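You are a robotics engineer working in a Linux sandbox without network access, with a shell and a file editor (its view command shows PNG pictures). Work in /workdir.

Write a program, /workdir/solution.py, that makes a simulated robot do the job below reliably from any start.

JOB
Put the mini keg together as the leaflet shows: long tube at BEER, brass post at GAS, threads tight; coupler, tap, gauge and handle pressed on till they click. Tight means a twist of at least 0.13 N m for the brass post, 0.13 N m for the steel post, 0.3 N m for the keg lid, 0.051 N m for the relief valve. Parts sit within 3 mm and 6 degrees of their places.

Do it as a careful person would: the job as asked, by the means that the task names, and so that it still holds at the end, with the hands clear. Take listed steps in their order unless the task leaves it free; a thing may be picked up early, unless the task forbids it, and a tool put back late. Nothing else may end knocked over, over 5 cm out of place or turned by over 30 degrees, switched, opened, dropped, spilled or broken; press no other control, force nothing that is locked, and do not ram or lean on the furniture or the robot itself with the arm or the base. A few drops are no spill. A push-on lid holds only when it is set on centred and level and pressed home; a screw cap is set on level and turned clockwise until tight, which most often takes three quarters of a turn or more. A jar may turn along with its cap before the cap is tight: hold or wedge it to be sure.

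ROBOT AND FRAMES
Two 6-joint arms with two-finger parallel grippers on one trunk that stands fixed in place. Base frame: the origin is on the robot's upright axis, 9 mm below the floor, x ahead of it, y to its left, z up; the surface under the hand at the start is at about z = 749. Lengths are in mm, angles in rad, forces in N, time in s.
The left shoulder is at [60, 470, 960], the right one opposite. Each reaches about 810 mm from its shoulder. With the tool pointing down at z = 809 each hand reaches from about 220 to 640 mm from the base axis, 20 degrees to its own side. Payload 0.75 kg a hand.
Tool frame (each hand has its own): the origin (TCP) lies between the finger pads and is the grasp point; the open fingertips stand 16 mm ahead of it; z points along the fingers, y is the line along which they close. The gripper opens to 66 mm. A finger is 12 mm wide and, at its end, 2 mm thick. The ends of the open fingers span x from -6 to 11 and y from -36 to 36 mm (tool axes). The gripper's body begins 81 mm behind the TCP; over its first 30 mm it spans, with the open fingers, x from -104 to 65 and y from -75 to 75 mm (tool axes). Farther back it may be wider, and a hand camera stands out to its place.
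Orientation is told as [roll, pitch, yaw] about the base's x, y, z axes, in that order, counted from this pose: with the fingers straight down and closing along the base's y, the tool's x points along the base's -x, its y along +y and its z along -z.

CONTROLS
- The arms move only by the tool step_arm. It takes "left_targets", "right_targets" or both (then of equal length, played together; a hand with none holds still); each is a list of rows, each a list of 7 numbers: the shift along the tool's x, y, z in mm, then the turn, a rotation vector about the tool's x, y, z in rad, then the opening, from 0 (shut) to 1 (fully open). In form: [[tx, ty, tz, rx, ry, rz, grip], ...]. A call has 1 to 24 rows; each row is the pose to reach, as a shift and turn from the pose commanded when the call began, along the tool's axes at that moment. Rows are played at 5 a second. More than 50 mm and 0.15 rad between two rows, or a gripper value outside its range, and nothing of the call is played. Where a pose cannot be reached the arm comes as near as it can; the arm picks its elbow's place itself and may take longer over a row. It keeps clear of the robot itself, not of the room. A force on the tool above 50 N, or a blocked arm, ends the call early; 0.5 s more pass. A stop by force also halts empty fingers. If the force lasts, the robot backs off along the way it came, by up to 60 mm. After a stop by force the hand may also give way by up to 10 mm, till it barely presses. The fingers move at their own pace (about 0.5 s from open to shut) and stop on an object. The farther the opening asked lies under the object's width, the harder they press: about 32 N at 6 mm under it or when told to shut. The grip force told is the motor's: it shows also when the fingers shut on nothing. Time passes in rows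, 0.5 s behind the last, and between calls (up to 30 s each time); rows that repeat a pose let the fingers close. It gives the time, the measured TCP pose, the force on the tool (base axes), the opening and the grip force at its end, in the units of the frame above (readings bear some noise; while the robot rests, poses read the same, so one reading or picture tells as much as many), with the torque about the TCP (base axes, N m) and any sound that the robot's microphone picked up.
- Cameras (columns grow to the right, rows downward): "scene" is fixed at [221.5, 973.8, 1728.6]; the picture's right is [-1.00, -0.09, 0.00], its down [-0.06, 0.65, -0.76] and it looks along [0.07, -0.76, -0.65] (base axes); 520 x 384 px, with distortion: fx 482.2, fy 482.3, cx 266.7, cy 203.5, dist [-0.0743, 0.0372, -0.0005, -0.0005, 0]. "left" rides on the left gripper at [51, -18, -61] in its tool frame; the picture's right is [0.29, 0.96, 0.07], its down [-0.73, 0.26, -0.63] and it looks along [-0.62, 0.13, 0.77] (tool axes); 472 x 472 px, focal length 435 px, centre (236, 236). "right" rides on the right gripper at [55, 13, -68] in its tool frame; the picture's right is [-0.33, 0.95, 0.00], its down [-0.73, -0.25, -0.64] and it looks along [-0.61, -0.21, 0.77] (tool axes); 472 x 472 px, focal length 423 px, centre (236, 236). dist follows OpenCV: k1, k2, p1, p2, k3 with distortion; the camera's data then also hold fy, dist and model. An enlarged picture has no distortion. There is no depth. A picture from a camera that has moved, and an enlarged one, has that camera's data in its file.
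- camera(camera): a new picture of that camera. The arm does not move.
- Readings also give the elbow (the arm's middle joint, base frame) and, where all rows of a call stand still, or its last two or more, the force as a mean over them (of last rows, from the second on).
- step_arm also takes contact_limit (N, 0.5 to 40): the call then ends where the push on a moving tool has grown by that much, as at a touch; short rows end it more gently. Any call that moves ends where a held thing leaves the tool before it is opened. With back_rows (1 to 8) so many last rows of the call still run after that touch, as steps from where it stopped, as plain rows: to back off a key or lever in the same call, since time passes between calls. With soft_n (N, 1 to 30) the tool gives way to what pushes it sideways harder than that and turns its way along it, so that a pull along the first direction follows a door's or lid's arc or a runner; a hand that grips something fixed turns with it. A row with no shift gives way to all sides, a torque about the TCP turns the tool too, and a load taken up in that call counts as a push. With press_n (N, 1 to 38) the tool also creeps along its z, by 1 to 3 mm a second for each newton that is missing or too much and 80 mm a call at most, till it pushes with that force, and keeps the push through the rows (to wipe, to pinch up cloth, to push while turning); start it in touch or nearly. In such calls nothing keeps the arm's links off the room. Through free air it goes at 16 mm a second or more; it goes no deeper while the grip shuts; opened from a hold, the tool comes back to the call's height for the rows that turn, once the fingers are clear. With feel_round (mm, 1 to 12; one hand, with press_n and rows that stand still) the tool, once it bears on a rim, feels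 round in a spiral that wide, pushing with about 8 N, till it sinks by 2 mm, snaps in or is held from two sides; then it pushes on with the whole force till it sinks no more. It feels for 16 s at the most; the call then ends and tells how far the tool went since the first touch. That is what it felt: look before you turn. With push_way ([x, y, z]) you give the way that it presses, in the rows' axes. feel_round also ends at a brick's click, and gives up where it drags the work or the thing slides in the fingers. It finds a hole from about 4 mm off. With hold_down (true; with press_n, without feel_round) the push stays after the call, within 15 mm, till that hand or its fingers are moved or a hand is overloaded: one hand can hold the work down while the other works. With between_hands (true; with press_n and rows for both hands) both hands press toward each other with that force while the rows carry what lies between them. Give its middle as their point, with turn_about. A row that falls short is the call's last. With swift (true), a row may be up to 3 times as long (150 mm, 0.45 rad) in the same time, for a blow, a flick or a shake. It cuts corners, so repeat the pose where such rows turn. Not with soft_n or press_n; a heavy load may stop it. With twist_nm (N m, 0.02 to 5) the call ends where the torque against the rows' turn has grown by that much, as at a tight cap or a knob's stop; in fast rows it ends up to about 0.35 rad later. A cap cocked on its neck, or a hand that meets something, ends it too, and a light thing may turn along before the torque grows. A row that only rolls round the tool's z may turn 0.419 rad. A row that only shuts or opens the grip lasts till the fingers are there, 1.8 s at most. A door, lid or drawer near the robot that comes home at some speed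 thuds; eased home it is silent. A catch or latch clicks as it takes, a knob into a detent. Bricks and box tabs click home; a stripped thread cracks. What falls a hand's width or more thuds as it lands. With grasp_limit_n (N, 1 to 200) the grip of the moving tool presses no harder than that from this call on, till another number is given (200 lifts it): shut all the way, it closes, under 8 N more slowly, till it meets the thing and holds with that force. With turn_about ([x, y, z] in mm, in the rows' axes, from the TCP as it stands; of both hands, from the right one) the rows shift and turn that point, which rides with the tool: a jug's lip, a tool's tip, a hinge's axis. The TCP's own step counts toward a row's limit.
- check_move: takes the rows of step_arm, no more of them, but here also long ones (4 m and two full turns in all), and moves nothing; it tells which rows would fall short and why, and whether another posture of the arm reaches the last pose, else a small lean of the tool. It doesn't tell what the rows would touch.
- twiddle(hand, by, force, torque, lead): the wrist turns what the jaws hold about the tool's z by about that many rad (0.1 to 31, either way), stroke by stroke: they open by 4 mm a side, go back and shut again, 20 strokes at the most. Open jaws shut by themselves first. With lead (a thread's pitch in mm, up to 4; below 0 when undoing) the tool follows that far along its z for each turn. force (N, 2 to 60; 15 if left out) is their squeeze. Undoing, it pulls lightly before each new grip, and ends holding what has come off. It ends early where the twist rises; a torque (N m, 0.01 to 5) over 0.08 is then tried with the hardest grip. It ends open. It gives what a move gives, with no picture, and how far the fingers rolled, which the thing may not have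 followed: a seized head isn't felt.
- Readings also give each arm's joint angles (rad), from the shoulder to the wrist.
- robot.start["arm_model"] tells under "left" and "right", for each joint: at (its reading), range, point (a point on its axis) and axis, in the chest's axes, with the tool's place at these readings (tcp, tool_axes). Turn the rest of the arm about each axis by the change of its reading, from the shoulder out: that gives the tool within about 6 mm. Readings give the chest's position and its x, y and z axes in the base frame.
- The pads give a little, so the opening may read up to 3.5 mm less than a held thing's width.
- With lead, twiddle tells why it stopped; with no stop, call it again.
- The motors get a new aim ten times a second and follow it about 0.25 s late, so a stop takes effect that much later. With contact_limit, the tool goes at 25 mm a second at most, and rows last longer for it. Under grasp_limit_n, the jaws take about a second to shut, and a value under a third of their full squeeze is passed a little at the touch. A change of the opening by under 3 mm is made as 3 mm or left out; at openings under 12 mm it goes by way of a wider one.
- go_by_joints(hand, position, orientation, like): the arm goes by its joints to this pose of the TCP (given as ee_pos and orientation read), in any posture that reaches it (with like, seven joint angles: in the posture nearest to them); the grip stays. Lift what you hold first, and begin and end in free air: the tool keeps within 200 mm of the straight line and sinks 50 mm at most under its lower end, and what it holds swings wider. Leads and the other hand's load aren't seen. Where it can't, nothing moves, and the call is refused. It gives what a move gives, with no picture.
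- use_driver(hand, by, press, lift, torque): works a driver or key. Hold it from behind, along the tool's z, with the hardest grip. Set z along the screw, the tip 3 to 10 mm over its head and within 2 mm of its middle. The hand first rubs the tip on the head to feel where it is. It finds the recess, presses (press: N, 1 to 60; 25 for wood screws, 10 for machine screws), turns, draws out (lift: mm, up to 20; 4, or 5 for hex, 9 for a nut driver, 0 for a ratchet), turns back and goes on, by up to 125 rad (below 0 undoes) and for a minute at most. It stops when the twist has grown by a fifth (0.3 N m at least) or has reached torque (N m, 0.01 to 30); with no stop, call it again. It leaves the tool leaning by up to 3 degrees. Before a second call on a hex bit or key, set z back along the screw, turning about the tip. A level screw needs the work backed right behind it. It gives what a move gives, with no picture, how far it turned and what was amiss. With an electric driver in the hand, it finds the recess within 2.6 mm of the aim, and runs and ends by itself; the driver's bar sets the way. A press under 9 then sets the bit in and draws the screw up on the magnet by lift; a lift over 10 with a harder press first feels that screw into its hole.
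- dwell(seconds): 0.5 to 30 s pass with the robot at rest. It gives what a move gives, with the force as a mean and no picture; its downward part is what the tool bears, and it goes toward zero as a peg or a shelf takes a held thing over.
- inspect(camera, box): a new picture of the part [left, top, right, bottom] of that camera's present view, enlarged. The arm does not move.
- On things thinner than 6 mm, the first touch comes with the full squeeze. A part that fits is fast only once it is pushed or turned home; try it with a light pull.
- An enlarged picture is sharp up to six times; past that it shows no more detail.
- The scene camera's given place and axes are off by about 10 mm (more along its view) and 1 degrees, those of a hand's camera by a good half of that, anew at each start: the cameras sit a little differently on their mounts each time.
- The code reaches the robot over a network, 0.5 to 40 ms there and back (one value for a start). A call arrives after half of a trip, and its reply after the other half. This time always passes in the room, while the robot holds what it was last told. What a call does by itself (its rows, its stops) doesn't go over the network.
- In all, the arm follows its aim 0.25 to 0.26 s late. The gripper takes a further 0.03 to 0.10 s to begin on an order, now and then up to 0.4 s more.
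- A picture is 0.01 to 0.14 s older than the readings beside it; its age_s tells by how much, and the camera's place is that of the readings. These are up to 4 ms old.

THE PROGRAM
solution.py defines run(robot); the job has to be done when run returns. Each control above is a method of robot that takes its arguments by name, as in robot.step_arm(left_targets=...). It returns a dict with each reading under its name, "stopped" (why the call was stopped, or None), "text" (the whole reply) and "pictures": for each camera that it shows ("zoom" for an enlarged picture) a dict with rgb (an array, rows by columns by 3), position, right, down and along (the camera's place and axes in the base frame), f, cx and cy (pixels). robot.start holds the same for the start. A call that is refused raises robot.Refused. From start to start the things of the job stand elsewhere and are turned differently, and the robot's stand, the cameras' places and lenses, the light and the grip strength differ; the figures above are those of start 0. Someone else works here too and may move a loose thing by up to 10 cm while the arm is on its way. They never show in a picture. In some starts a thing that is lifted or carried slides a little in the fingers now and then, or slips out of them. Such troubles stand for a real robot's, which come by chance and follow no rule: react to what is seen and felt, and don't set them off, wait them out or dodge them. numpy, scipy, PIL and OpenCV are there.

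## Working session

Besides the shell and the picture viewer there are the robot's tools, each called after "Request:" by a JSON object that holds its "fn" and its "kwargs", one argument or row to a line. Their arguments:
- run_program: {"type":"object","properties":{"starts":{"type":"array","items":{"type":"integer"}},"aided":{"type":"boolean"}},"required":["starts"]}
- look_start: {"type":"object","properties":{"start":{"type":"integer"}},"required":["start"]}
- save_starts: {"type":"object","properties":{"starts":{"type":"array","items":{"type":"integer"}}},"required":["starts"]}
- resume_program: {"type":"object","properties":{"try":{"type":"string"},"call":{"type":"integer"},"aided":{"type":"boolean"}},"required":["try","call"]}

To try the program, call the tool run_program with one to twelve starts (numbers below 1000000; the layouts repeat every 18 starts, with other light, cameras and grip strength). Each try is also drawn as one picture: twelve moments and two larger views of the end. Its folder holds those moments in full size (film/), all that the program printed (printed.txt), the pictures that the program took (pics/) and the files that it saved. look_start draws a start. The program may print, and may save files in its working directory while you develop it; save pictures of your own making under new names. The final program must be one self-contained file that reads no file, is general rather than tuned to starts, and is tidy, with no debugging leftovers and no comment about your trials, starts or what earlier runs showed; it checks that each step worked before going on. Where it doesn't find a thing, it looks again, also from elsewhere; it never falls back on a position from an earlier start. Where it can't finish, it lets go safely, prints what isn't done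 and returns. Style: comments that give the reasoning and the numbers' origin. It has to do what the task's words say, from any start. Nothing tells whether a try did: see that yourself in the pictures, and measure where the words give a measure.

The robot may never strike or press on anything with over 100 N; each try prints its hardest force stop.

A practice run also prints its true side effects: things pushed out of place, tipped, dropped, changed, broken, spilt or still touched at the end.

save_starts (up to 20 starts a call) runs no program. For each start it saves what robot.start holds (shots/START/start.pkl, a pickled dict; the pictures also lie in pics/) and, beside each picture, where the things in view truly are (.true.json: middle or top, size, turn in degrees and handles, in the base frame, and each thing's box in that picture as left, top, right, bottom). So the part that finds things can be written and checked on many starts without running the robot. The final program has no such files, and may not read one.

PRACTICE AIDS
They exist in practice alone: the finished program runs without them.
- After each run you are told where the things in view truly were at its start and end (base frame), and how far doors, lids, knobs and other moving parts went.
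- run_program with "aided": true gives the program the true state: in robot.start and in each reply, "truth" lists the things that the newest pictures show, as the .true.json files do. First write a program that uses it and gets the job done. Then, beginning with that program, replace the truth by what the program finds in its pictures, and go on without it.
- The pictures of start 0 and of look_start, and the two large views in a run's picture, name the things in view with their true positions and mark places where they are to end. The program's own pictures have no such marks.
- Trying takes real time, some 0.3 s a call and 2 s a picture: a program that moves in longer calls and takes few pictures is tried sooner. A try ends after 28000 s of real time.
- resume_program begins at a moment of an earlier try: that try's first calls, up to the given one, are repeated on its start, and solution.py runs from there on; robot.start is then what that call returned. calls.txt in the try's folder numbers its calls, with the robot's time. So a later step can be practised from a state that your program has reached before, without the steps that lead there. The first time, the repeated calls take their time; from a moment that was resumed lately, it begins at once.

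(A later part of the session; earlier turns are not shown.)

Request:
{"fn": "run_program", "kwargs": {
  "starts": [102,104,105,106,107,108,109,110,111,112,113,114]
}}

```text
start 102: the program ran to its end; ended at 2461 s after 1653 calls; force stops 0; side effects: none; picture: runs/062_start102/film.png
truly, at the start (base frame, mm): mini keg middle [384.0, -101.0, 819.0], turned 55.0 degrees; short gas tube middle [558.0, 210.0, 759.0], turned -65.0 degrees; poppet middle [461.0, 186.0, 773.0], turned 15.0 degrees; long dip tube middle [443.0, 293.0, 814.0], turned -152.0 degrees; poppet middle [470.0, 132.0, 773.0], turned -146.0 degrees; lid seal middle [501.0, -263.0, 756.0], turned -89.0 degrees; brass post middle [440.0, 415.0, 747.0], turned -178.0 degrees; gas coupler middle [614.0, 5.0, 749.0], turned 3.0 degrees; steel post middle [303.0, 91.0, 747.0], turned -178.0 degrees; beer tap middle [419.0, -464.0, 746.0], turned -27.0 degrees; keg lid middle [316.0, 194.0, 749.0], turned -114.0 degrees; relief valve middle [357.0, 100.0, 746.0], turned 27.0 degrees; pressure gauge middle [577.0, -267.0, 745.0], turned 41.0 degrees; tap handle middle [422.0, -374.0, 746.0], turned 28.0 degrees; tube rack middle [457.0, 210.0, 751.0], turned -80.0 degrees; drying board middle [502.0, -332.0, 746.0], turned -89.0 degrees
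truly, at the end (base frame, mm): mini keg middle [281.0, -109.0, 819.0], turned 25.0 degrees; short gas tube middle [221.0, -137.0, 875.0], turned 2.0 degrees; poppet middle [221.0, -137.0, 906.0], turned -63.0 degrees; long dip tube middle [339.0, -82.0, 824.0], turned -164.0 degrees; poppet middle [339.0, -82.0, 906.0], turned -119.0 degrees; gas coupler middle [225.0, -143.0, 930.0], turned 26.0 degrees; steel post middle [340.0, -82.0, 904.0], turned -57.0 degrees; beer tap middle [347.0, -97.0, 930.0], turned 25.0 degrees; keg lid middle [281.0, -109.0, 902.0], turned -64.0 degrees; relief valve middle [281.0, -109.0, 921.0], turned 9.0 degrees; pressure gauge middle [221.0, -137.0, 974.0], turned 25.0 degrees; tap handle middle [340.0, -82.0, 979.0], turned 49.0 degrees; drying board middle [502.0, -332.0, 746.0], turned -89.0 degrees; tube rack middle [456.0, 211.0, 751.0], turned -80.0 degrees
The keg is put together.

start 104: the program ran to its end; ended at 2449 s after 1694 calls; force stops 0; side effects: none; picture: runs/062_start104/film.png
truly, at the start (base frame, mm): mini keg middle [474.0, -4.0, 823.0], turned 145.0 degrees; short gas tube middle [696.0, 150.0, 757.0], turned 121.0 degrees; poppet middle [529.0, 264.0, 772.0], turned -90.0 degrees; long dip tube middle [549.0, 382.0, 817.0], turned 147.0 degrees; poppet middle [519.0, 205.0, 772.0], turned -149.0 degrees; lid seal middle [607.0, -226.0, 754.0], turned -92.0 degrees; brass post middle [301.0, 129.0, 744.0], turned 137.0 degrees; gas coupler middle [475.0, -228.0, 746.0], turned 128.0 degrees; steel post middle [341.0, 238.0, 744.0], turned 140.0 degrees; beer tap middle [395.0, -279.0, 743.0], turned 172.0 degrees; keg lid middle [373.0, 434.0, 745.0], turned 124.0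 degrees; relief valve middle [415.0, 152.0, 742.0], turned 162.0 degrees; pressure gauge middle [381.0, -363.0, 742.0], turned -86.0 degrees; tap handle middle [629.0, -115.0, 743.0], turned 113.0 degrees; drying board middle [605.0, -302.0, 743.0], turned -92.0 degrees; tube rack middle [533.0, 291.0, 748.0], turned -100.0 degrees
truly, at the end (base frame, mm): mini keg middle [377.0, -37.0, 823.0], turned 115.0 degrees; short gas tube middle [408.0, -101.0, 884.0], turned 135.0 degrees; poppet middle [408.0, -101.0, 917.0], turned -157.0 degrees; poppet middle [346.0, 28.0, 917.0], turned 179.0 degrees; lid seal middle [377.0, -36.0, 897.0], turned -53.0 degrees; gas coupler middle [414.0, -98.0, 943.0], turned 116.0 degrees; steel post middle [346.0, 28.0, 915.0], turned 103.0 degrees; beer tap middle [362.0, 36.0, 943.0], turned 116.0 degrees; keg lid middle [377.0, -37.0, 913.0], turned 28.0 degrees; relief valve middle [377.0, -37.0, 933.0], turned 2.0 degrees; pressure gauge middle [407.0, -101.0, 992.0], turned 115.0 degrees; tap handle middle [346.0, 28.0, 997.0], turned 143.0 degrees; tube rack middle [531.0, 291.0, 748.0], turned -99.0 degrees
The keg is put together.

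start 105: the program ran to its end; ended at 2598 s after 1732 calls; force stops 0; side effects: none; picture: runs/062_start105/film.png
truly, at the start (base frame, mm): mini keg middle [473.0, 62.0, 821.0], turned -8.0 degrees; short gas tube middle [631.0, 314.0, 759.0], turned -110.0 degrees; poppet middle [513.0, 311.0, 773.0], turned 12.0 degrees; poppet middle [513.0, 254.0, 773.0], turned -123.0 degrees; lid seal middle [408.0, -233.0, 756.0], turned -71.0 degrees; brass post middle [437.0, 374.0, 746.0], turned -4.0 degrees; gas coupler middle [323.0, 53.0, 748.0], turned 179.0 degrees; steel post middle [320.0, 127.0, 746.0], turned -78.0 degrees; beer tap middle [307.0, -80.0, 745.0], turned 152.0 degrees; keg lid middle [283.0, 402.0, 747.0], turned -110.0 degrees; relief valve middle [263.0, 313.0, 744.0], turned -70.0 degrees; pressure gauge middle [449.0, -339.0, 754.0], turned 74.0 degrees; tap handle middle [534.0, -100.0, 745.0], turned -127.0 degrees; drying board middle [431.0, -302.0, 745.0], turned -71.0 degrees; tube rack middle [513.0, 337.0, 750.0], turned -90.0 degrees
truly, at the end (base frame, mm): mini keg middle [293.0, 115.0, 821.0], turned -41.0 degrees; short gas tube middle [242.0, 160.0, 879.0], turned -129.0 degrees; poppet middle [343.0, 70.0, 911.0], turned -24.0 degrees; poppet middle [242.0, 160.0, 911.0], turned -117.0 degrees; lid seal middle [292.0, 115.0, 891.0], turned 91.0 degrees; brass post middle [242.0, 159.0, 909.0], turned 33.0 degrees; gas coupler middle [237.0, 154.0, 935.0], turned -42.0 degrees; steel post middle [344.0, 70.0, 909.0], turned -100.0 degrees; beer tap middle [332.0, 57.0, 935.0], turned -42.0 degrees; keg lid middle [293.0, 115.0, 907.0], turned 43.0 degrees; relief valve middle [293.0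, 115.0, 926.0], turned -152.0 degrees; pressure gauge middle [242.0, 159.0, 982.0], turned -42.0 degrees; tap handle middle [344.0, 70.0, 987.0], turned -49.0 degrees; drying board middle [431.0, -302.0, 745.0], turned -71.0 degrees; tube rack middle [511.0, 336.0, 750.0], turned -90.0 degrees
The keg is put together.

start 106: the program ran to its end; ended at 2206 s after 1576 calls; force stops 0; side effects: none; picture: runs/062_start106/film.png
truly, at the start (base frame, mm): mini keg middle [439.0, -92.0, 820.0], turned 65.0 degrees; short gas tube middle [624.0, 132.0, 762.0], turned 104.0 degrees; poppet middle [485.0, 219.0, 776.0], turned -142.0 degrees; long dip tube middle [481.0, 326.0, 816.0], turned -169.0 degrees; poppet middle [488.0, 166.0, 776.0], turned -42.0 degrees; lid seal middle [450.0, -287.0, 759.0], turned -95.0 degrees; brass post middle [347.0, 156.0, 750.0], turned 33.0 degrees; gas coupler middle [326.0, -268.0, 752.0], turned -104.0 degrees; steel post middle [453.0, 100.0, 750.0], turned -164.0 degrees; beer tap middle [556.0, -360.0, 749.0], turned -38.0 degrees; keg lid middle [258.0, 311.0, 751.0], turned -162.0 degrees; relief valve middle [297.0, 40.0, 748.0], turned -52.0 degrees; pressure gauge middle [249.0, -250.0, 748.0], turned 82.0 degrees; tap handle middle [408.0, -515.0, 749.0], turned -41.0 degrees; tube rack middle [484.0, 244.0, 754.0], turned -87.0 degrees; drying board middle [444.0, -354.0, 749.0], turned -95.0 degrees
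truly, at the end (base frame, mm): mini keg middle [294.0, -20.0, 820.0], turned 66.0 degrees; short gas tube middle [268.0, -79.0, 875.0], turned 166.0 degrees; poppet middle [321.0, 37.0, 905.0], turned -150.0 degrees; poppet middle [269.0, -79.0, 905.0], turned -51.0 degrees; lid seal middle [294.0, -20.0, 887.0], turned 54.0 degrees; brass post middle [268.0, -79.0, 903.0], turned 32.0 degrees; gas coupler middle [274.0, -81.0, 928.0], turned 66.0 degrees; steel post middle [320.0, 38.0, 903.0], turned -75.0 degrees; beer tap middle [335.0, 31.0, 928.0], turned 64.0 degrees; keg lid middle [294.0, -20.0, 901.0], turned -165.0 degrees; relief valve middle [294.0, -20.0, 919.0], turned -118.0 degrees; pressure gauge middle [268.0, -79.0, 972.0], turned 65.0 degrees; tap handle middle [320.0, 38.0, 976.0], turned -47.0 degrees; drying board middle [444.0, -354.0, 749.0], turned -95.0 degrees; tube rack middle [483.0, 244.0, 754.0], turned -88.0 degrees
The keg is put together.

start 107: the program ran to its end; ended at 2121 s after 1476 calls; force stops 0; side effects: none; picture: runs/062_start107/film.png
truly, at the start (base frame, mm): mini keg middle [486.0, -59.0, 816.0], turned -70.0 degrees; short gas tube middle [453.0, 254.0, 757.0], turned 21.0 degrees; poppet middle [378.0, 196.0, 770.0], turned 7.0 degrees; long dip tube middle [336.0, 295.0, 811.0], turned 179.0 degrees; poppet middle [399.0, 146.0, 770.0], turned 92.0 degrees; lid seal middle [587.0, -281.0, 754.0], turned -37.0 degrees; brass post middle [409.0, 42.0, 745.0], turned -149.0 degrees; gas coupler middle [605.0, -160.0, 746.0], turned -21.0 degrees; steel post middle [358.0, 88.0, 745.0], turned -123.0 degrees; beer tap middle [391.0, -204.0, 744.0], turned 132.0 degrees; relief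 valve middle [602.0, 85.0, 743.0], turned -101.0 degrees; pressure gauge middle [475.0, -360.0, 743.0], turned -161.0 degrees; tap handle middle [495.0, -318.0, 744.0], turned -135.0 degrees; tube rack middle [369.0, 218.0, 748.0], turned -67.0 degrees
truly, at the end (base frame, mm): mini keg middle [298.0, -33.0, 816.0], turned -71.0 degrees; short gas tube middle [277.0, 28.0, 871.0], turned -11.0 degrees; poppet middle [319.0, -94.0, 901.0], turned 12.0 degrees; long dip tube middle [319.0, -93.0, 821.0], turned -176.0 degrees; poppet middle [277.0, 27.0, 901.0], turned 95.0 degrees; lid seal middle [298.0, -33.0, 883.0], turned -3.0 degrees; brass post middle [277.0, 28.0, 900.0], turned -168.0 degrees; gas coupler middle [270.0, 26.0, 925.0], turned -71.0 degrees; steel post middle [318.0, -94.0, 900.0], turned -47.0 degrees; beer tap middle [303.0, -99.0, 925.0], turned -72.0 degrees; keg lid middle [298.0, -33.0, 898.0], turned -121.0 degrees; relief valve middle [298.0, -33.0, 916.0], turned 140.0 degrees; pressure gauge middle [277.0, 28.0, 969.0], turned -71.0 degrees; tap handle middle [318.0, -94.0, 974.0], turned -94.0 degrees; tube rack middle [367.0, 220.0, 748.0], turned -67.0 degrees
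The keg is put together.

start 108: the program ran to its end; ended at 2651 s after 1830 calls; force stops 0; side effects: none; picture: runs/062_start108/film.png
truly, at the start (base frame, mm): mini keg middle [440.0, -117.0, 830.0], turned -115.0 degrees; short gas tube middle [617.0, 46.0, 772.0], turned -85.0 degrees; poppet middle [507.0, 101.0, 785.0], turned 74.0 degrees; long dip tube middle [471.0, 200.0, 825.0], turned -150.0 degrees; poppet middle [525.0, 52.0, 785.0], turned 25.0 degrees; lid seal middle [447.0, -370.0, 769.0], turned -98.0 degrees; brass post middle [279.0, 132.0, 760.0], turned -163.0 degrees; gas coupler middle [518.0, -444.0, 761.0], turned 103.0 degrees; steel post middle [264.0, 30.0, 760.0], turned 171.0 degrees; beer tap middle [270.0, -131.0, 759.0], turned 132.0 degrees; keg lid middle [285.0, 212.0, 761.0], turned 82.0 degrees; relief valve middle [449.0, 285.0, 758.0], turned -124.0 degrees; pressure gauge middle [558.0, -329.0, 758.0], turned 26.0 degrees; tap handle middle [386.0, -331.0, 759.0], turned 149.0 degrees; tube rack middle [499.0, 123.0, 764.0], turned -70.0 degrees; drying board middle [438.0, -436.0, 759.0], turned -98.0 degrees
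truly, at the end (base frame, mm): mini keg middle [282.0, -165.0, 830.0], turned 151.0 degrees; short gas tube middle [337.0, -196.0, 884.0], turned 152.0 degrees; poppet middle [228.0, -134.0, 913.0], turned -89.0 degrees; long dip tube middle [227.0, -134.0, 834.0], turned -134.0 degrees; poppet middle [337.0, -196.0, 913.0], turned -149.0 degrees; lid seal middle [282.0, -165.0, 895.0], turned -141.0 degrees; gas coupler middle [340.0, -190.0, 936.0], turned 154.0 degrees; steel post middle [227.0, -134.0, 911.0], turned 154.0 degrees; beer tap middle [234.0, -120.0, 936.0], turned 152.0 degrees; keg lid middle [282.0, -165.0, 910.0], turned -110.0 degrees; relief valve middle [282.0, -165.0, 927.0], turned -12.0 degrees; pressure gauge middle [337.0, -196.0, 979.0], turned 152.0 degrees; tap handle middle [227.0, -134.0, 984.0], turned -51.0 degrees; drying board middle [438.0, -436.0, 759.0], turned -98.0 degrees
The keg is put together.

start 109: the program ran to its end; ended at 2480 s after 1733 calls; force stops 0; side effects: none; picture: runs/062_start109/film.png
truly, at the start (base frame, mm): mini keg middle [402.0, -98.0, 826.0], turned -84.0 degrees; short gas tube middle [643.0, 76.0, 764.0], turned 89.0 degrees; long dip tube middle [574.0, 113.0, 821.0], turned 50.0 degrees; lid seal middle [477.0, -346.0, 761.0], turned -91.0 degrees; brass post middle [378.0, 120.0, 751.0], turned 166.0 degrees; gas coupler middle [390.0, -596.0, 753.0], turned -70.0 degrees; steel post middle [285.0, 48.0, 751.0], turned -103.0 degrees; beer tap middle [266.0, -339.0, 750.0], turned 38.0 degrees; relief valve middle [406.0, 55.0, 750.0], turned 114.0 degrees; pressure gauge middle [549.0, -478.0, 749.0], turned -138.0 degrees; tap handle middle [264.0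, -437.0, 750.0], turned 125.0 degrees; drying board middle [476.0, -418.0, 750.0], turned -91.0 degrees
truly, at the end (base frame, mm): mini keg middle [317.0, -130.0, 826.0], turned -158.0 degrees; lid seal middle [318.0, -129.0, 897.0], turned 0.0 degrees; gas coupler middle [378.0, -97.0, 941.0], turned -158.0 degrees; steel post middle [254.0, -155.0, 914.0], turned -145.0 degrees; beer tap middle [248.0, -139.0, 941.0], turned -158.0 degrees; keg lid middle [317.0, -130.0, 912.0], turned -176.0 degrees; relief valve middle [317.0, -130.0, 931.0], turned -166.0 degrees; pressure gauge middle [380.0, -104.0, 987.0], turned -156.0 degrees; tap handle middle [254.0, -155.0, 992.0], turned -76.0 degrees; drying board middle [476.0, -418.0, 750.0], turned -91.0 degrees
The keg is put together.

start 110: the program ran to its end; ended at 2133 s after 1483 calls; force stops 0; side effects: none; picture: runs/062_start110/film.png
truly, at the start (base frame, mm): mini keg middle [411.0, -19.0, 812.0], turned -140.0 degrees; short gas tube middle [456.0, 328.0, 758.0], turned -140.0 degrees; poppet middle [445.0, 277.0, 768.0], turned 98.0 degrees; long dip tube middle [467.0, 380.0, 807.0], turned 155.0 degrees; poppet middle [434.0, 225.0, 768.0], turned 95.0 degrees; lid seal middle [506.0, -168.0, 751.0], turned -94.0 degrees; brass post middle [351.0, 130.0, 742.0], turned -147.0 degrees; gas coupler middle [253.0, -196.0, 744.0], turned 154.0 degrees; steel post middle [297.0, 156.0, 742.0], turned -178.0 degrees; beer tap middle [296.0, -329.0, 742.0], turned -24.0 degrees; relief valve middle [521.0, -306.0, 750.0], turned -67.0 degrees; pressure gauge middle [270.0, 281.0, 740.0], turned -55.0 degrees; tap handle middle [489.0, -420.0, 741.0], turned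 -20.0 degrees; tube rack middle [450.0, 300.0, 746.0], turned -102.0 degrees; drying board middle [501.0, -235.0, 741.0], turned -94.0 degrees
truly, at the end (base frame, mm): mini keg middle [301.0, -19.0, 812.0], turned -107.0 degrees; short gas tube middle [320.0, 41.0, 866.0], turned 122.0 degrees; long dip tube middle [282.0, -79.0, 817.0], turned -129.0 degrees; lid seal middle [301.0, -20.0, 878.0], turned -89.0 degrees; brass post middle [319.0, 41.0, 894.0], turned -172.0 degrees; gas coupler middle [313.0, 43.0, 919.0], turned -108.0 degrees; steel post middle [282.0, -80.0, 894.0], turned -156.0 degrees; beer tap middle [267.0, -75.0, 919.0], turned -108.0 degrees; keg lid middle [301.0, -19.0, 892.0], turned 121.0 degrees; relief valve middle [301.0, -19.0, 910.0], turned 13.0 degrees; pressure gauge middle [319.0, 41.0, 962.0], turned -107.0 degrees; tap handle middle [282.0, -80.0, 967.0], turned -160.0 degrees; tube rack middle [447.0, 300.0, 746.0], turned -102.0 degrees; drying board middle [501.0, -235.0, 741.0], turned -94.0 degrees
The keg is put together.

start 111: the program ran to its end; ended at 2099 s after 1499 calls; force stops 0; side effects: none; picture: runs/062_start111/film.png
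truly, at the start (base frame, mm): mini keg middle [530.0, 7.0, 839.0], turned 52.0 degrees; short gas tube middle [607.0, 233.0, 774.0], turned -171.0 degrees; poppet middle [523.0, 223.0, 789.0], turned -32.0 degrees; long dip tube middle [530.0, 341.0, 833.0], turned 154.0 degrees; poppet middle [520.0, 164.0, 789.0], turned -31.0 degrees; lid seal middle [497.0, -219.0, 771.0], turned -77.0 degrees; brass post middle [322.0, 40.0, 760.0], turned -82.0 degrees; gas coupler middle [644.0, -374.0, 762.0], turned -92.0 degrees; steel post middle [344.0, 253.0, 760.0], turned -81.0 degrees; beer tap middle [320.0, -139.0, 760.0], turned -30.0 degrees; keg lid middle [539.0, 455.0, 762.0], turned 109.0 degrees; relief valve middle [394.0, 242.0, 759.0], turned -60.0 degrees; pressure gauge middle [384.0, -234.0, 758.0], turned -19.0 degrees; tap handle middle [453.0, -370.0, 760.0], turned -120.0 degrees; drying board middle [514.0, -292.0, 759.0], turned -77.0 degrees; tube rack middle [525.0, 250.0, 765.0], turned -93.0 degrees
truly, at the end (base frame, mm): mini keg middle [341.0, 10.0, 839.0], turned 66.0 degrees; short gas tube middle [313.0, -55.0, 899.0], turned -77.0 degrees; poppet middle [313.0, -56.0, 932.0], turned -56.0 degrees; long dip tube middle [370.0, 74.0, 844.0], turned 113.0 degrees; poppet middle [370.0, 74.0, 932.0], turned -55.0 degrees; lid seal middle [342.0, 10.0, 912.0], turned -129.0 degrees; brass post middle [313.0, -54.0, 930.0], turned -11.0 degrees; gas coupler middle [320.0, -57.0, 958.0], turned 68.0 degrees; steel post middle [370.0, 75.0, 930.0], turned 79.0 degrees; beer tap middle [386.0, 68.0, 958.0], turned 66.0 degrees; keg lid middle [341.0, 10.0, 928.0], turned -113.0 degrees; relief valve middle [341.0, 10.0, 948.0], turned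 -160.0 degrees; pressure gauge middle [313.0, -54.0, 1006.0], turned 67.0 degrees; tap handle middle [370.0, 75.0, 1011.0], turned 119.0 degrees; drying board middle [514.0, -292.0, 759.0], turned -77.0 degrees; tube rack middle [523.0, 250.0, 765.0], turned -94.0 degrees
The keg is put together.

start 112: the program ran to its end; ended at 4123 s after 2500 calls; force stops 0; side effects: none; picture: runs/062_start112/film.png
truly, at the start (base frame, mm): mini keg middle [507.0, 42.0, 814.0], turned -4.0 degrees; short gas tube middle [546.0, 306.0, 754.0], turned -67.0 degrees; poppet middle [493.0, 278.0, 768.0], turned -135.0 degrees; long dip tube middle [463.0, 382.0, 809.0], turned -6.0 degrees; poppet middle [508.0, 226.0, 768.0], turned 69.0 degrees; lid seal middle [487.0, -159.0, 751.0], turned -88.0 degrees; brass post middle [400.0, 331.0, 742.0], turned 146.0 degrees; gas coupler middle [459.0, -402.0, 744.0], turned -2.0 degrees; steel post middle [326.0, 141.0, 742.0], turned -68.0 degrees; beer tap middle [581.0, -227.0, 741.0], turned 83.0 degrees; keg lid middle [289.0, 404.0, 744.0], turned 165.0 degrees; relief valve middle [437.0, 480.0, 741.0], turned 175.0 degrees; pressure gauge middle [565.0, -409.0, 740.0], turned -141.0 degrees; tap handle middle [413.0, -266.0, 741.0], turned -58.0 degrees; drying board middle [489.0, -228.0, 741.0], turned -88.0 degrees; tube rack middle [486.0, 302.0, 746.0], turned -74.0 degrees
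truly, at the end (base frame, mm): mini keg middle [283.0, -96.0, 814.0], turned -42.0 degrees; short gas tube middle [234.0, -53.0, 869.0], turned -17.0 degrees; poppet middle [234.0, -54.0, 900.0], turned -161.0 degrees; long dip tube middle [331.0, -139.0, 819.0], turned -61.0 degrees; poppet middle [332.0, -139.0, 900.0], turned 39.0 degrees; lid seal middle [283.0, -96.0, 881.0], turned -157.0 degrees; brass post middle [234.0, -53.0, 898.0], turned -104.0 degrees; gas coupler middle [230.0, -58.0, 923.0], turned -42.0 degrees; beer tap middle [320.0, -151.0, 923.0], turned -41.0 degrees; keg lid middle [283.0, -96.0, 896.0], turned 99.0 degrees; relief valve middle [283.0, -96.0, 914.0], turned -29.0 degrees; pressure gauge middle [234.0, -53.0, 968.0], turned 17.0 degrees; tap handle middle [413.0, -266.0, 741.0], turned -58.0 degrees; tube rack middle [484.0, 303.0, 746.0], turned -75.0 degrees; drying board middle [489.0, -228.0, 741.0], turned -88.0 degrees
Gave up: the gauge does not sit on its seat. Not done: gauge, handle.

start 113: the program ran to its end; ended at 2301 s after 1606 calls; force stops 0; side effects: none; picture: runs/062_start113/film.png
truly, at the start (base frame, mm): mini keg middle [319.0, 143.0, 825.0], turned -105.0 degrees; short gas tube middle [305.0, 414.0, 761.0], turned 95.0 degrees; poppet middle [590.0, 302.0, 776.0], turned -106.0 degrees; long dip tube middle [630.0, 409.0, 819.0], turned 53.0 degrees; poppet middle [570.0, 248.0, 776.0], turned -50.0 degrees; lid seal middle [413.0, -66.0, 758.0], turned -99.0 degrees; brass post middle [459.0, 320.0, 748.0], turned -123.0 degrees; gas coupler middle [259.0, -30.0, 750.0], turned -165.0 degrees; steel post middle [457.0, 424.0, 748.0], turned 66.0 degrees; beer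 tap middle [337.0, -323.0, 748.0], turned -23.0 degrees; keg lid middle [283.0, 521.0, 750.0], turned 162.0 degrees; relief valve middle [256.0, 336.0, 747.0], turned -4.0 degrees; pressure gauge middle [338.0, -110.0, 746.0], turned 74.0 degrees; tap handle middle [485.0, -157.0, 748.0], turned -169.0 degrees; drying board middle [401.0, -139.0, 747.0], turned -99.0 degrees; mini keg leaflet middle [647.0, -214.0, 867.0], turned -93.0 degrees
truly, at the end (base frame, mm): mini keg middle [296.0, 151.0, 825.0], turned -24.0 degrees; poppet middle [359.0, 123.0, 916.0], turned -167.0 degrees; long dip tube middle [359.0, 123.0, 830.0], turned -106.0 degrees; poppet middle [234.0, 178.0, 916.0], turned 15.0 degrees; brass post middle [233.0, 179.0, 914.0], turned 47.0 degrees; gas coupler middle [230.0, 172.0, 941.0], turned -24.0 degrees; steel post middle [359.0, 122.0, 914.0], turned 49.0 degrees; beer tap middle [352.0, 106.0, 941.0], turned -24.0 degrees; keg lid middle [296.0, 151.0, 912.0], turned 164.0 degrees; relief valve middle [296.0, 151.0, 932.0], turned 133.0 degrees; pressure gauge middle [233.0, 179.0, 988.0], turned -24.0 degrees; tap handle middle [359.0, 122.0, 993.0], turned -62.0 degrees
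The keg is put together.

start 114: the program ran to its end; ended at 2317 s after 1630 calls; force stops 0; side effects: none; picture: runs/062_start114/film.png
truly, at the start (base frame, mm): mini keg middle [397.0, -79.0, 828.0], turned -3.0 degrees; short gas tube middle [527.0, 195.0, 766.0], turned 8.0 degrees; poppet middle [565.0, 129.0, 781.0], turned 128.0 degrees; long dip tube middle [571.0, 241.0, 823.0], turned -124.0 degrees; poppet middle [562.0, 73.0, 781.0], turned -177.0 degrees; lid seal middle [537.0, -373.0, 763.0], turned -93.0 degrees; brass post middle [310.0, 89.0, 753.0], turned 19.0 degrees; gas coupler middle [416.0, -289.0, 755.0], turned -106.0 degrees; steel post middle [636.0, -108.0, 753.0], turned 70.0 degrees; beer tap middle [315.0, -262.0, 753.0], turned 151.0 degrees; keg lid middle [345.0, 283.0, 755.0], turned 112.0 degrees; relief valve middle [353.0, 178.0, 752.0], turned 122.0 degrees; pressure gauge middle [526.0, -262.0, 751.0], turned -111.0 degrees; tap handle middle [399.0, -416.0, 753.0], turned 176.0 degrees; tube rack middle [566.0, 155.0, 758.0], turned -93.0 degrees
truly, at the end (base frame, mm): mini keg middle [303.0, -82.0, 828.0], turned -4.0 degrees; short gas tube middle [236.0, -78.0, 886.0], turned 7.0 degrees; poppet middle [370.0, -87.0, 918.0], turned 109.0 degrees; long dip tube middle [371.0, -87.0, 833.0], turned -157.0 degrees; poppet middle [236.0, -78.0, 918.0], turned 133.0 degrees; lid seal middle [303.0, -83.0, 898.0], turned -36.0 degrees; brass post middle [236.0, -78.0, 916.0], turned -4.0 degrees; gas coupler middle [235.0, -85.0, 942.0], turned -4.0 degrees; steel post middle [370.0, -87.0, 916.0], turned 161.0 degrees; beer tap middle [369.0, -104.0, 942.0], turned -4.0 degrees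; keg lid middle [303.0, -82.0, 914.0], turned 25.0 degrees; relief valve middle [303.0, -82.0, 933.0], turned -77.0 degrees; pressure gauge middle [236.0, -78.0, 988.0], turned -4.0 degrees; tap handle middle [370.0, -87.0, 993.0], turned -45.0 degrees; drying board middle [533.0, -444.0, 752.0], turned -93.0 degrees
The keg is put together.
```

```bash
cd /workdir && cmp solution.py old/final_v2.py && echo same; ls runs | tail -20; ls runs/062_start112 runs/062_start112/film | head -60; cat runs/062_start112/printed.txt; ls runs/062_start112/pics | wc -l
```

```text
same
061_start84
061_start86
061_start87
061_start95
061_start96
061_start97
061_start98
061_start99
062_start102
062_start104
062_start105
062_start106
062_start107
062_start108
062_start109
062_start110
062_start111
062_start112
062_start113
062_start114
runs/062_start112:
calls.txt
film
film.png
pics
printed.txt
solution.py

runs/062_start112/film:
00_0s.png
01_85s.png
02_191s.png
03_396s.png
04_755s.png
05_1034s.png
06_1428s.png
07_1962s.png
08_2678s.png
09_3132s.png
10_3658s.png
11_4123s.png
Gave up: the gauge does not sit on its seat. Not done: gauge, handle.
1752
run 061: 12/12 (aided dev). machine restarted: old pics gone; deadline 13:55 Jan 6
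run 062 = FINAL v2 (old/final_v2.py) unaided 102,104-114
```

```bash
cd /workdir && ls src && wc -l src/* && cat src/70*
```

```text
00_head.py
10_geometry.py
20_solids.py
25_parts.py
30_picture.py
35_chain.py
40_room.py
45_arm.py
50_calibration.py
55_recognise.py
57_survey.py
60_grasps.py
62_looking.py
65_handling.py
70_setting.py
72_fastening.py
75_keg.py
80_job.py
    17 src/00_head.py
    92 src/10_geometry.py
   168 src/20_solids.py
   124 src/25_parts.py
   189 src/30_picture.py
   111 src/35_chain.py
   150 src/40_room.py
   335 src/45_arm.py
   113 src/50_calibration.py
   114 src/55_recognise.py
   139 src/57_survey.py
   188 src/60_grasps.py
   209 src/62_looking.py
   252 src/65_handling.py
   165 src/70_setting.py
   161 src/72_fastening.py
    83 src/75_keg.py
   121 src/80_job.py
  2731 total
# ---------------------------------------------------------------------------
# Setting a part on its seat, guided by both hand cameras.
# ---------------------------------------------------------------------------
HEADROOM = 18.0  # how high over its seat's mouth a part arrives
Sitting = collections.namedtuple("Sitting", "off height tilt spin")


def sitting(room, seat, T):
    """How far a part's axis is off the mouth of its seat, how high the part is (as in SEATS), and how it is turned."""
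    local = inv(room.seat_pose(seat, seat.entry)) @ T
    place, axis = local[:3, 3], local[:3, 2]
    return Sitting(norm(np.cross(place, axis)), seat.entry + place[2] / room.scale, angle_between(axis, EZ), heading(local[:3, 0]))


def fit_seal(room, part, pictures):
    """The best fit of the seal round the neck, be it flat, cocked or hanging over the rim. Its colour tells which."""
    others = room.solids(room.keg.place, [part])
    starts = [room.seat_pose(part.seat, height) @ pose(rz(angle)) @ pose(ry(tilt), EX * off * room.scale)
              for off, height, tilt in SEAL_SITS for angle in (SPINS[::2] if off else [0])]
    starts.sort(key=lambda T: -colour_match(pictures, part, T, others))
    fits = [refine(pictures, part.shape, T, spread(3, [0.08, 0.08, 0.3]), others) for T in starts[:8]]
    for fit in fits:
        fit.score *= ramp(colour_match(pictures, part, fit.T, others), 0, 0.75)
    best = max(fits, key=lambda fit: fit.score)
    log("  on seat", part.name, best.score, best.count, colour_match(pictures, part, best.T, others), np.array(sitting(room, part.seat, best.T)))
    return best


def fit_on_seat(room, part, pictures):
    """The best fit of a part anywhere between the mouth of its seat and home."""
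    if part.name == "seal":
        return fit_seal(room, part, pictures)
    seat, best = part.seat, Fit(part.T)
    others = room.solids(room.seat_pose(seat, seat.entry)[:3, 3], [part])
    upright = pose(rz(sitting(room, seat, part.T).spin))
    lean = 0.01 if "tube" in part.name else 0.05
    for height in np.arange(seat.home, seat.entry + 2, 9):
        T = room.seat_pose(seat, height) @ upright
        pivot = lever(T[:3, 2] * part.length * ("tube" in part.name))  # of a tube, only the top shows
        fit = locate(pictures, part.shape, T, 6, pivot.T @ spread([1, 1, 4], [lean, lean, 0.3]) @ pivot, others)
        # The rim of an empty port looks like the flange of a tube 2 mm below its home.
        if fit.score > best.score and fit.count > 15 and sitting(room, seat, fit.T).height > seat.home - 1.2:
            best = fit
        if best.score > 0.55:
            break
    log("  on seat", part.name, best.score, best.count, colour_match(pictures, part, best.T, others), np.array(sitting(room, seat, best.T)))
    return best


def unseated(room, part, how):
    """Count a part as loose again, to be picked up from where it was just seen. Gives the trouble to raise."""
    room.fitted.remove(part)
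    part.done, part.perched = False, part in room.things
    return Trouble(f"the {part.name} {how}")


def seated(room, part, fit):
    """Whether the fit shows the part sitting so that it can be fastened."""
    sits = sitting(room, part.seat, fit.T)
    centred = sits.off < 13 if part.name == "seal" else sits.off < 3 and sits.tilt < 0.12
    return fit.score > 0.28 and sits.height < part.seat.loose + 2.5 and centred


def check_seat(room, part):
    """Measure how a fitted part sits, from above with the nearer arm and from the side with the other.

    One that is gone or sits wrongly, also at a second look from elsewhere, is loose again.
    """
    middle = room.seat_pose(part.seat, max(part.seat.home + part.middle[2] / room.scale, 13))[:3, 3]
    near, far = arms_near(room, middle)
    beside, fits = None, []
    for _ in range(2):
        for arm in sorted(room.arms, key=lambda arm: norm(arm.eye - middle)):
            watch(arm, middle, 0.9 if arm is near else 0.4, [room.keg, part], beside)
            beside = (arm.eye - middle) * [1, 1, 0]
        fits.append(fit_on_seat(room, part, keg_views(room, far, middle, 110)))
        if seated(room, part, fits[-1]):
            part.T = fits[-1].T
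            return sitting(room, part.seat, part.T)
        beside = rz(0.8) @ beside
    best = max(fits, key=lambda fit: fit.score)
    part.T = best.T
    if best.score < 0.28:
        room.forget(part)
    raise unseated(room, part, "does not sit on its seat")


def check_poppet(room, post, pictures):
    """The last chance to see that the poppet still stands, before the post covers it."""
    poppet = next(part for part in room.fitted if part.seat[:2] == ("poppet", post.seat.x))
    if not seated(room, poppet, fit_on_seat(room, poppet, pictures)):
        room.forget(poppet)
        raise unseated(room, poppet, "is not seen on its tube")


def drop_seal(room, arm):
    """Lower the seal's far side beside the neck, and draw the pinched side just past the rim.

    It has to fall from there: a finger that went down inside it would drag it up again.
    """
    tool = shifted(arm.tool, -4.5 * EZ)
    arm.glide(tool)
    rim = apply(room.keg.T, EZ * NECK_HEIGHT * room.scale)
    pad = min((apply(tool, finger[:2]) - rim for finger in fingers(arm.width)), key=lambda edge: norm(edge.mean(0)[:2]))
    out = pad.mean(0) * [1, 1, 0]
    pull = min(NECK_RADIUS * room.scale + 1 - norm(out), 2)  # drawn farther, it springs back over the rim
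    arm.aim(shifted(tool, unit(out) * pull + EZ * (1.1 - pad[:, 2].min())), PINCH, -EZ, 0.35)


def guide_on(room, part, move):
    """Bring a held part over its seat, measure and correct till it is in line, lower it and let it go."""
    seat, keg = part.seat, room.keg
    depth = (seat.entry - seat.loose) * room.scale
    slack = 10 if "tube" in seat.name else min(2.5, seat.entry - seat.loose)  # how far it may drop when it is let go
    play = 0.7 if "tube" in seat.name else 1.0 if seat.name == "seal" else 0.45  # how far off its seat's axis it goes on
    hover = 7 if seat.name == "long tube" else 3  # any lower, the port's hole would be taken for that tube's end
    arm, watcher = move.arm, other_arm(move.arm)
    target, sits = inv(keg.T) @ move.target, None
    if seat.name == "seal":  # its far side goes over the neck first
        target = target @ pose(rot(0.1 * unit(np.cross(apply(move.grasp, PINCH), EZ))))
    for attempt in range(14):
        tool, origin = keg.T @ target @ inv(part.in_hand), part.in_hand[:3, 3]
        mouth = room.seat_pose(seat, seat.entry)[:3, 3]
        if sits and sits.height < seat.entry + 0.5:  # it is held up on the way in
            arm.line(shifted(arm.tool, EZ * ((seat.entry - sits.height) * room.scale + 12)), 6, 1)
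        elif not sits or norm(difference(tool, arm.tool)[3:]) > 0.12:  # it is not there yet, or has swung in the fingers
            park(watcher)
            arm.travel(arm.reach(shifted(tool, EZ * (depth + HEADROOM)), move.postures[1]))
            watch(watcher, mouth + 5 * EZ, 0.4, [part, keg], (arm.eye - mouth) * [1, 1, 0])
        elif sits.off > play + 0.07 * attempt or sits.height > seat.entry + hover + 3:
            arm.aim(shifted(workable(arm, keg.T @ target, depth), EZ * (depth + hover)), origin, -EZ, 0.4)
        elif seat.name == "seal":
            drop_seal(room, arm)
            break
        else:
            tried = tool
            # Where it meets a rim, it is lifted and tried again, and then a little to one side.
            for aside in np.array([0, 1, 1, 0]) * (0.55 + 0.07 * attempt):
                short = lower(arm, tried, origin, 1 if seat.name in THREADS or seat.name == "poppet" else 0)
                if short < slack:
                    break
                tried = shifted(tool, aside * direction(room.chance.uniform(0, 2 * np.pi), 0))
                arm.haul(shifted(tried, EZ * (short + 8)))
        pictures = keg_views(room, watcher, mouth + 10 * EZ, 70 + 2 * part.shape[0].r.max())
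        fit_in_hand(room, arm, pictures)
        sits = sitting(room, seat, part.T)
        log("  sits", np.array(sits))
        if "post" in part.name and sits.height > seat.entry:
            check_poppet(room, part, pictures)
        if sits.height < seat.loose + slack and sits.off < max(slack, 2.5) and sits.tilt < 0.25 and seat.name != "seal":
            break
    else:
        raise Trouble(f"the {part.name} does not go on")
    room.fitted.append(part)
    let_go(arm)


def set_on(room, part):
    seat = part.seat
    turns = wrap(SPINS) if part.name in POINTED else [0]  # one that goes on turned is set right afterwards

    def goals():
        return [(room.seat_pose(seat, seat.loose) @ pose(rz(turn)), 0.3 * abs(turn) + 0.5 * (abs(turn) > 0.1)) for turn in turns]

    bring(room, part, goals, (seat.entry - seat.loose) * room.scale + HEADROOM, guide_on)
```

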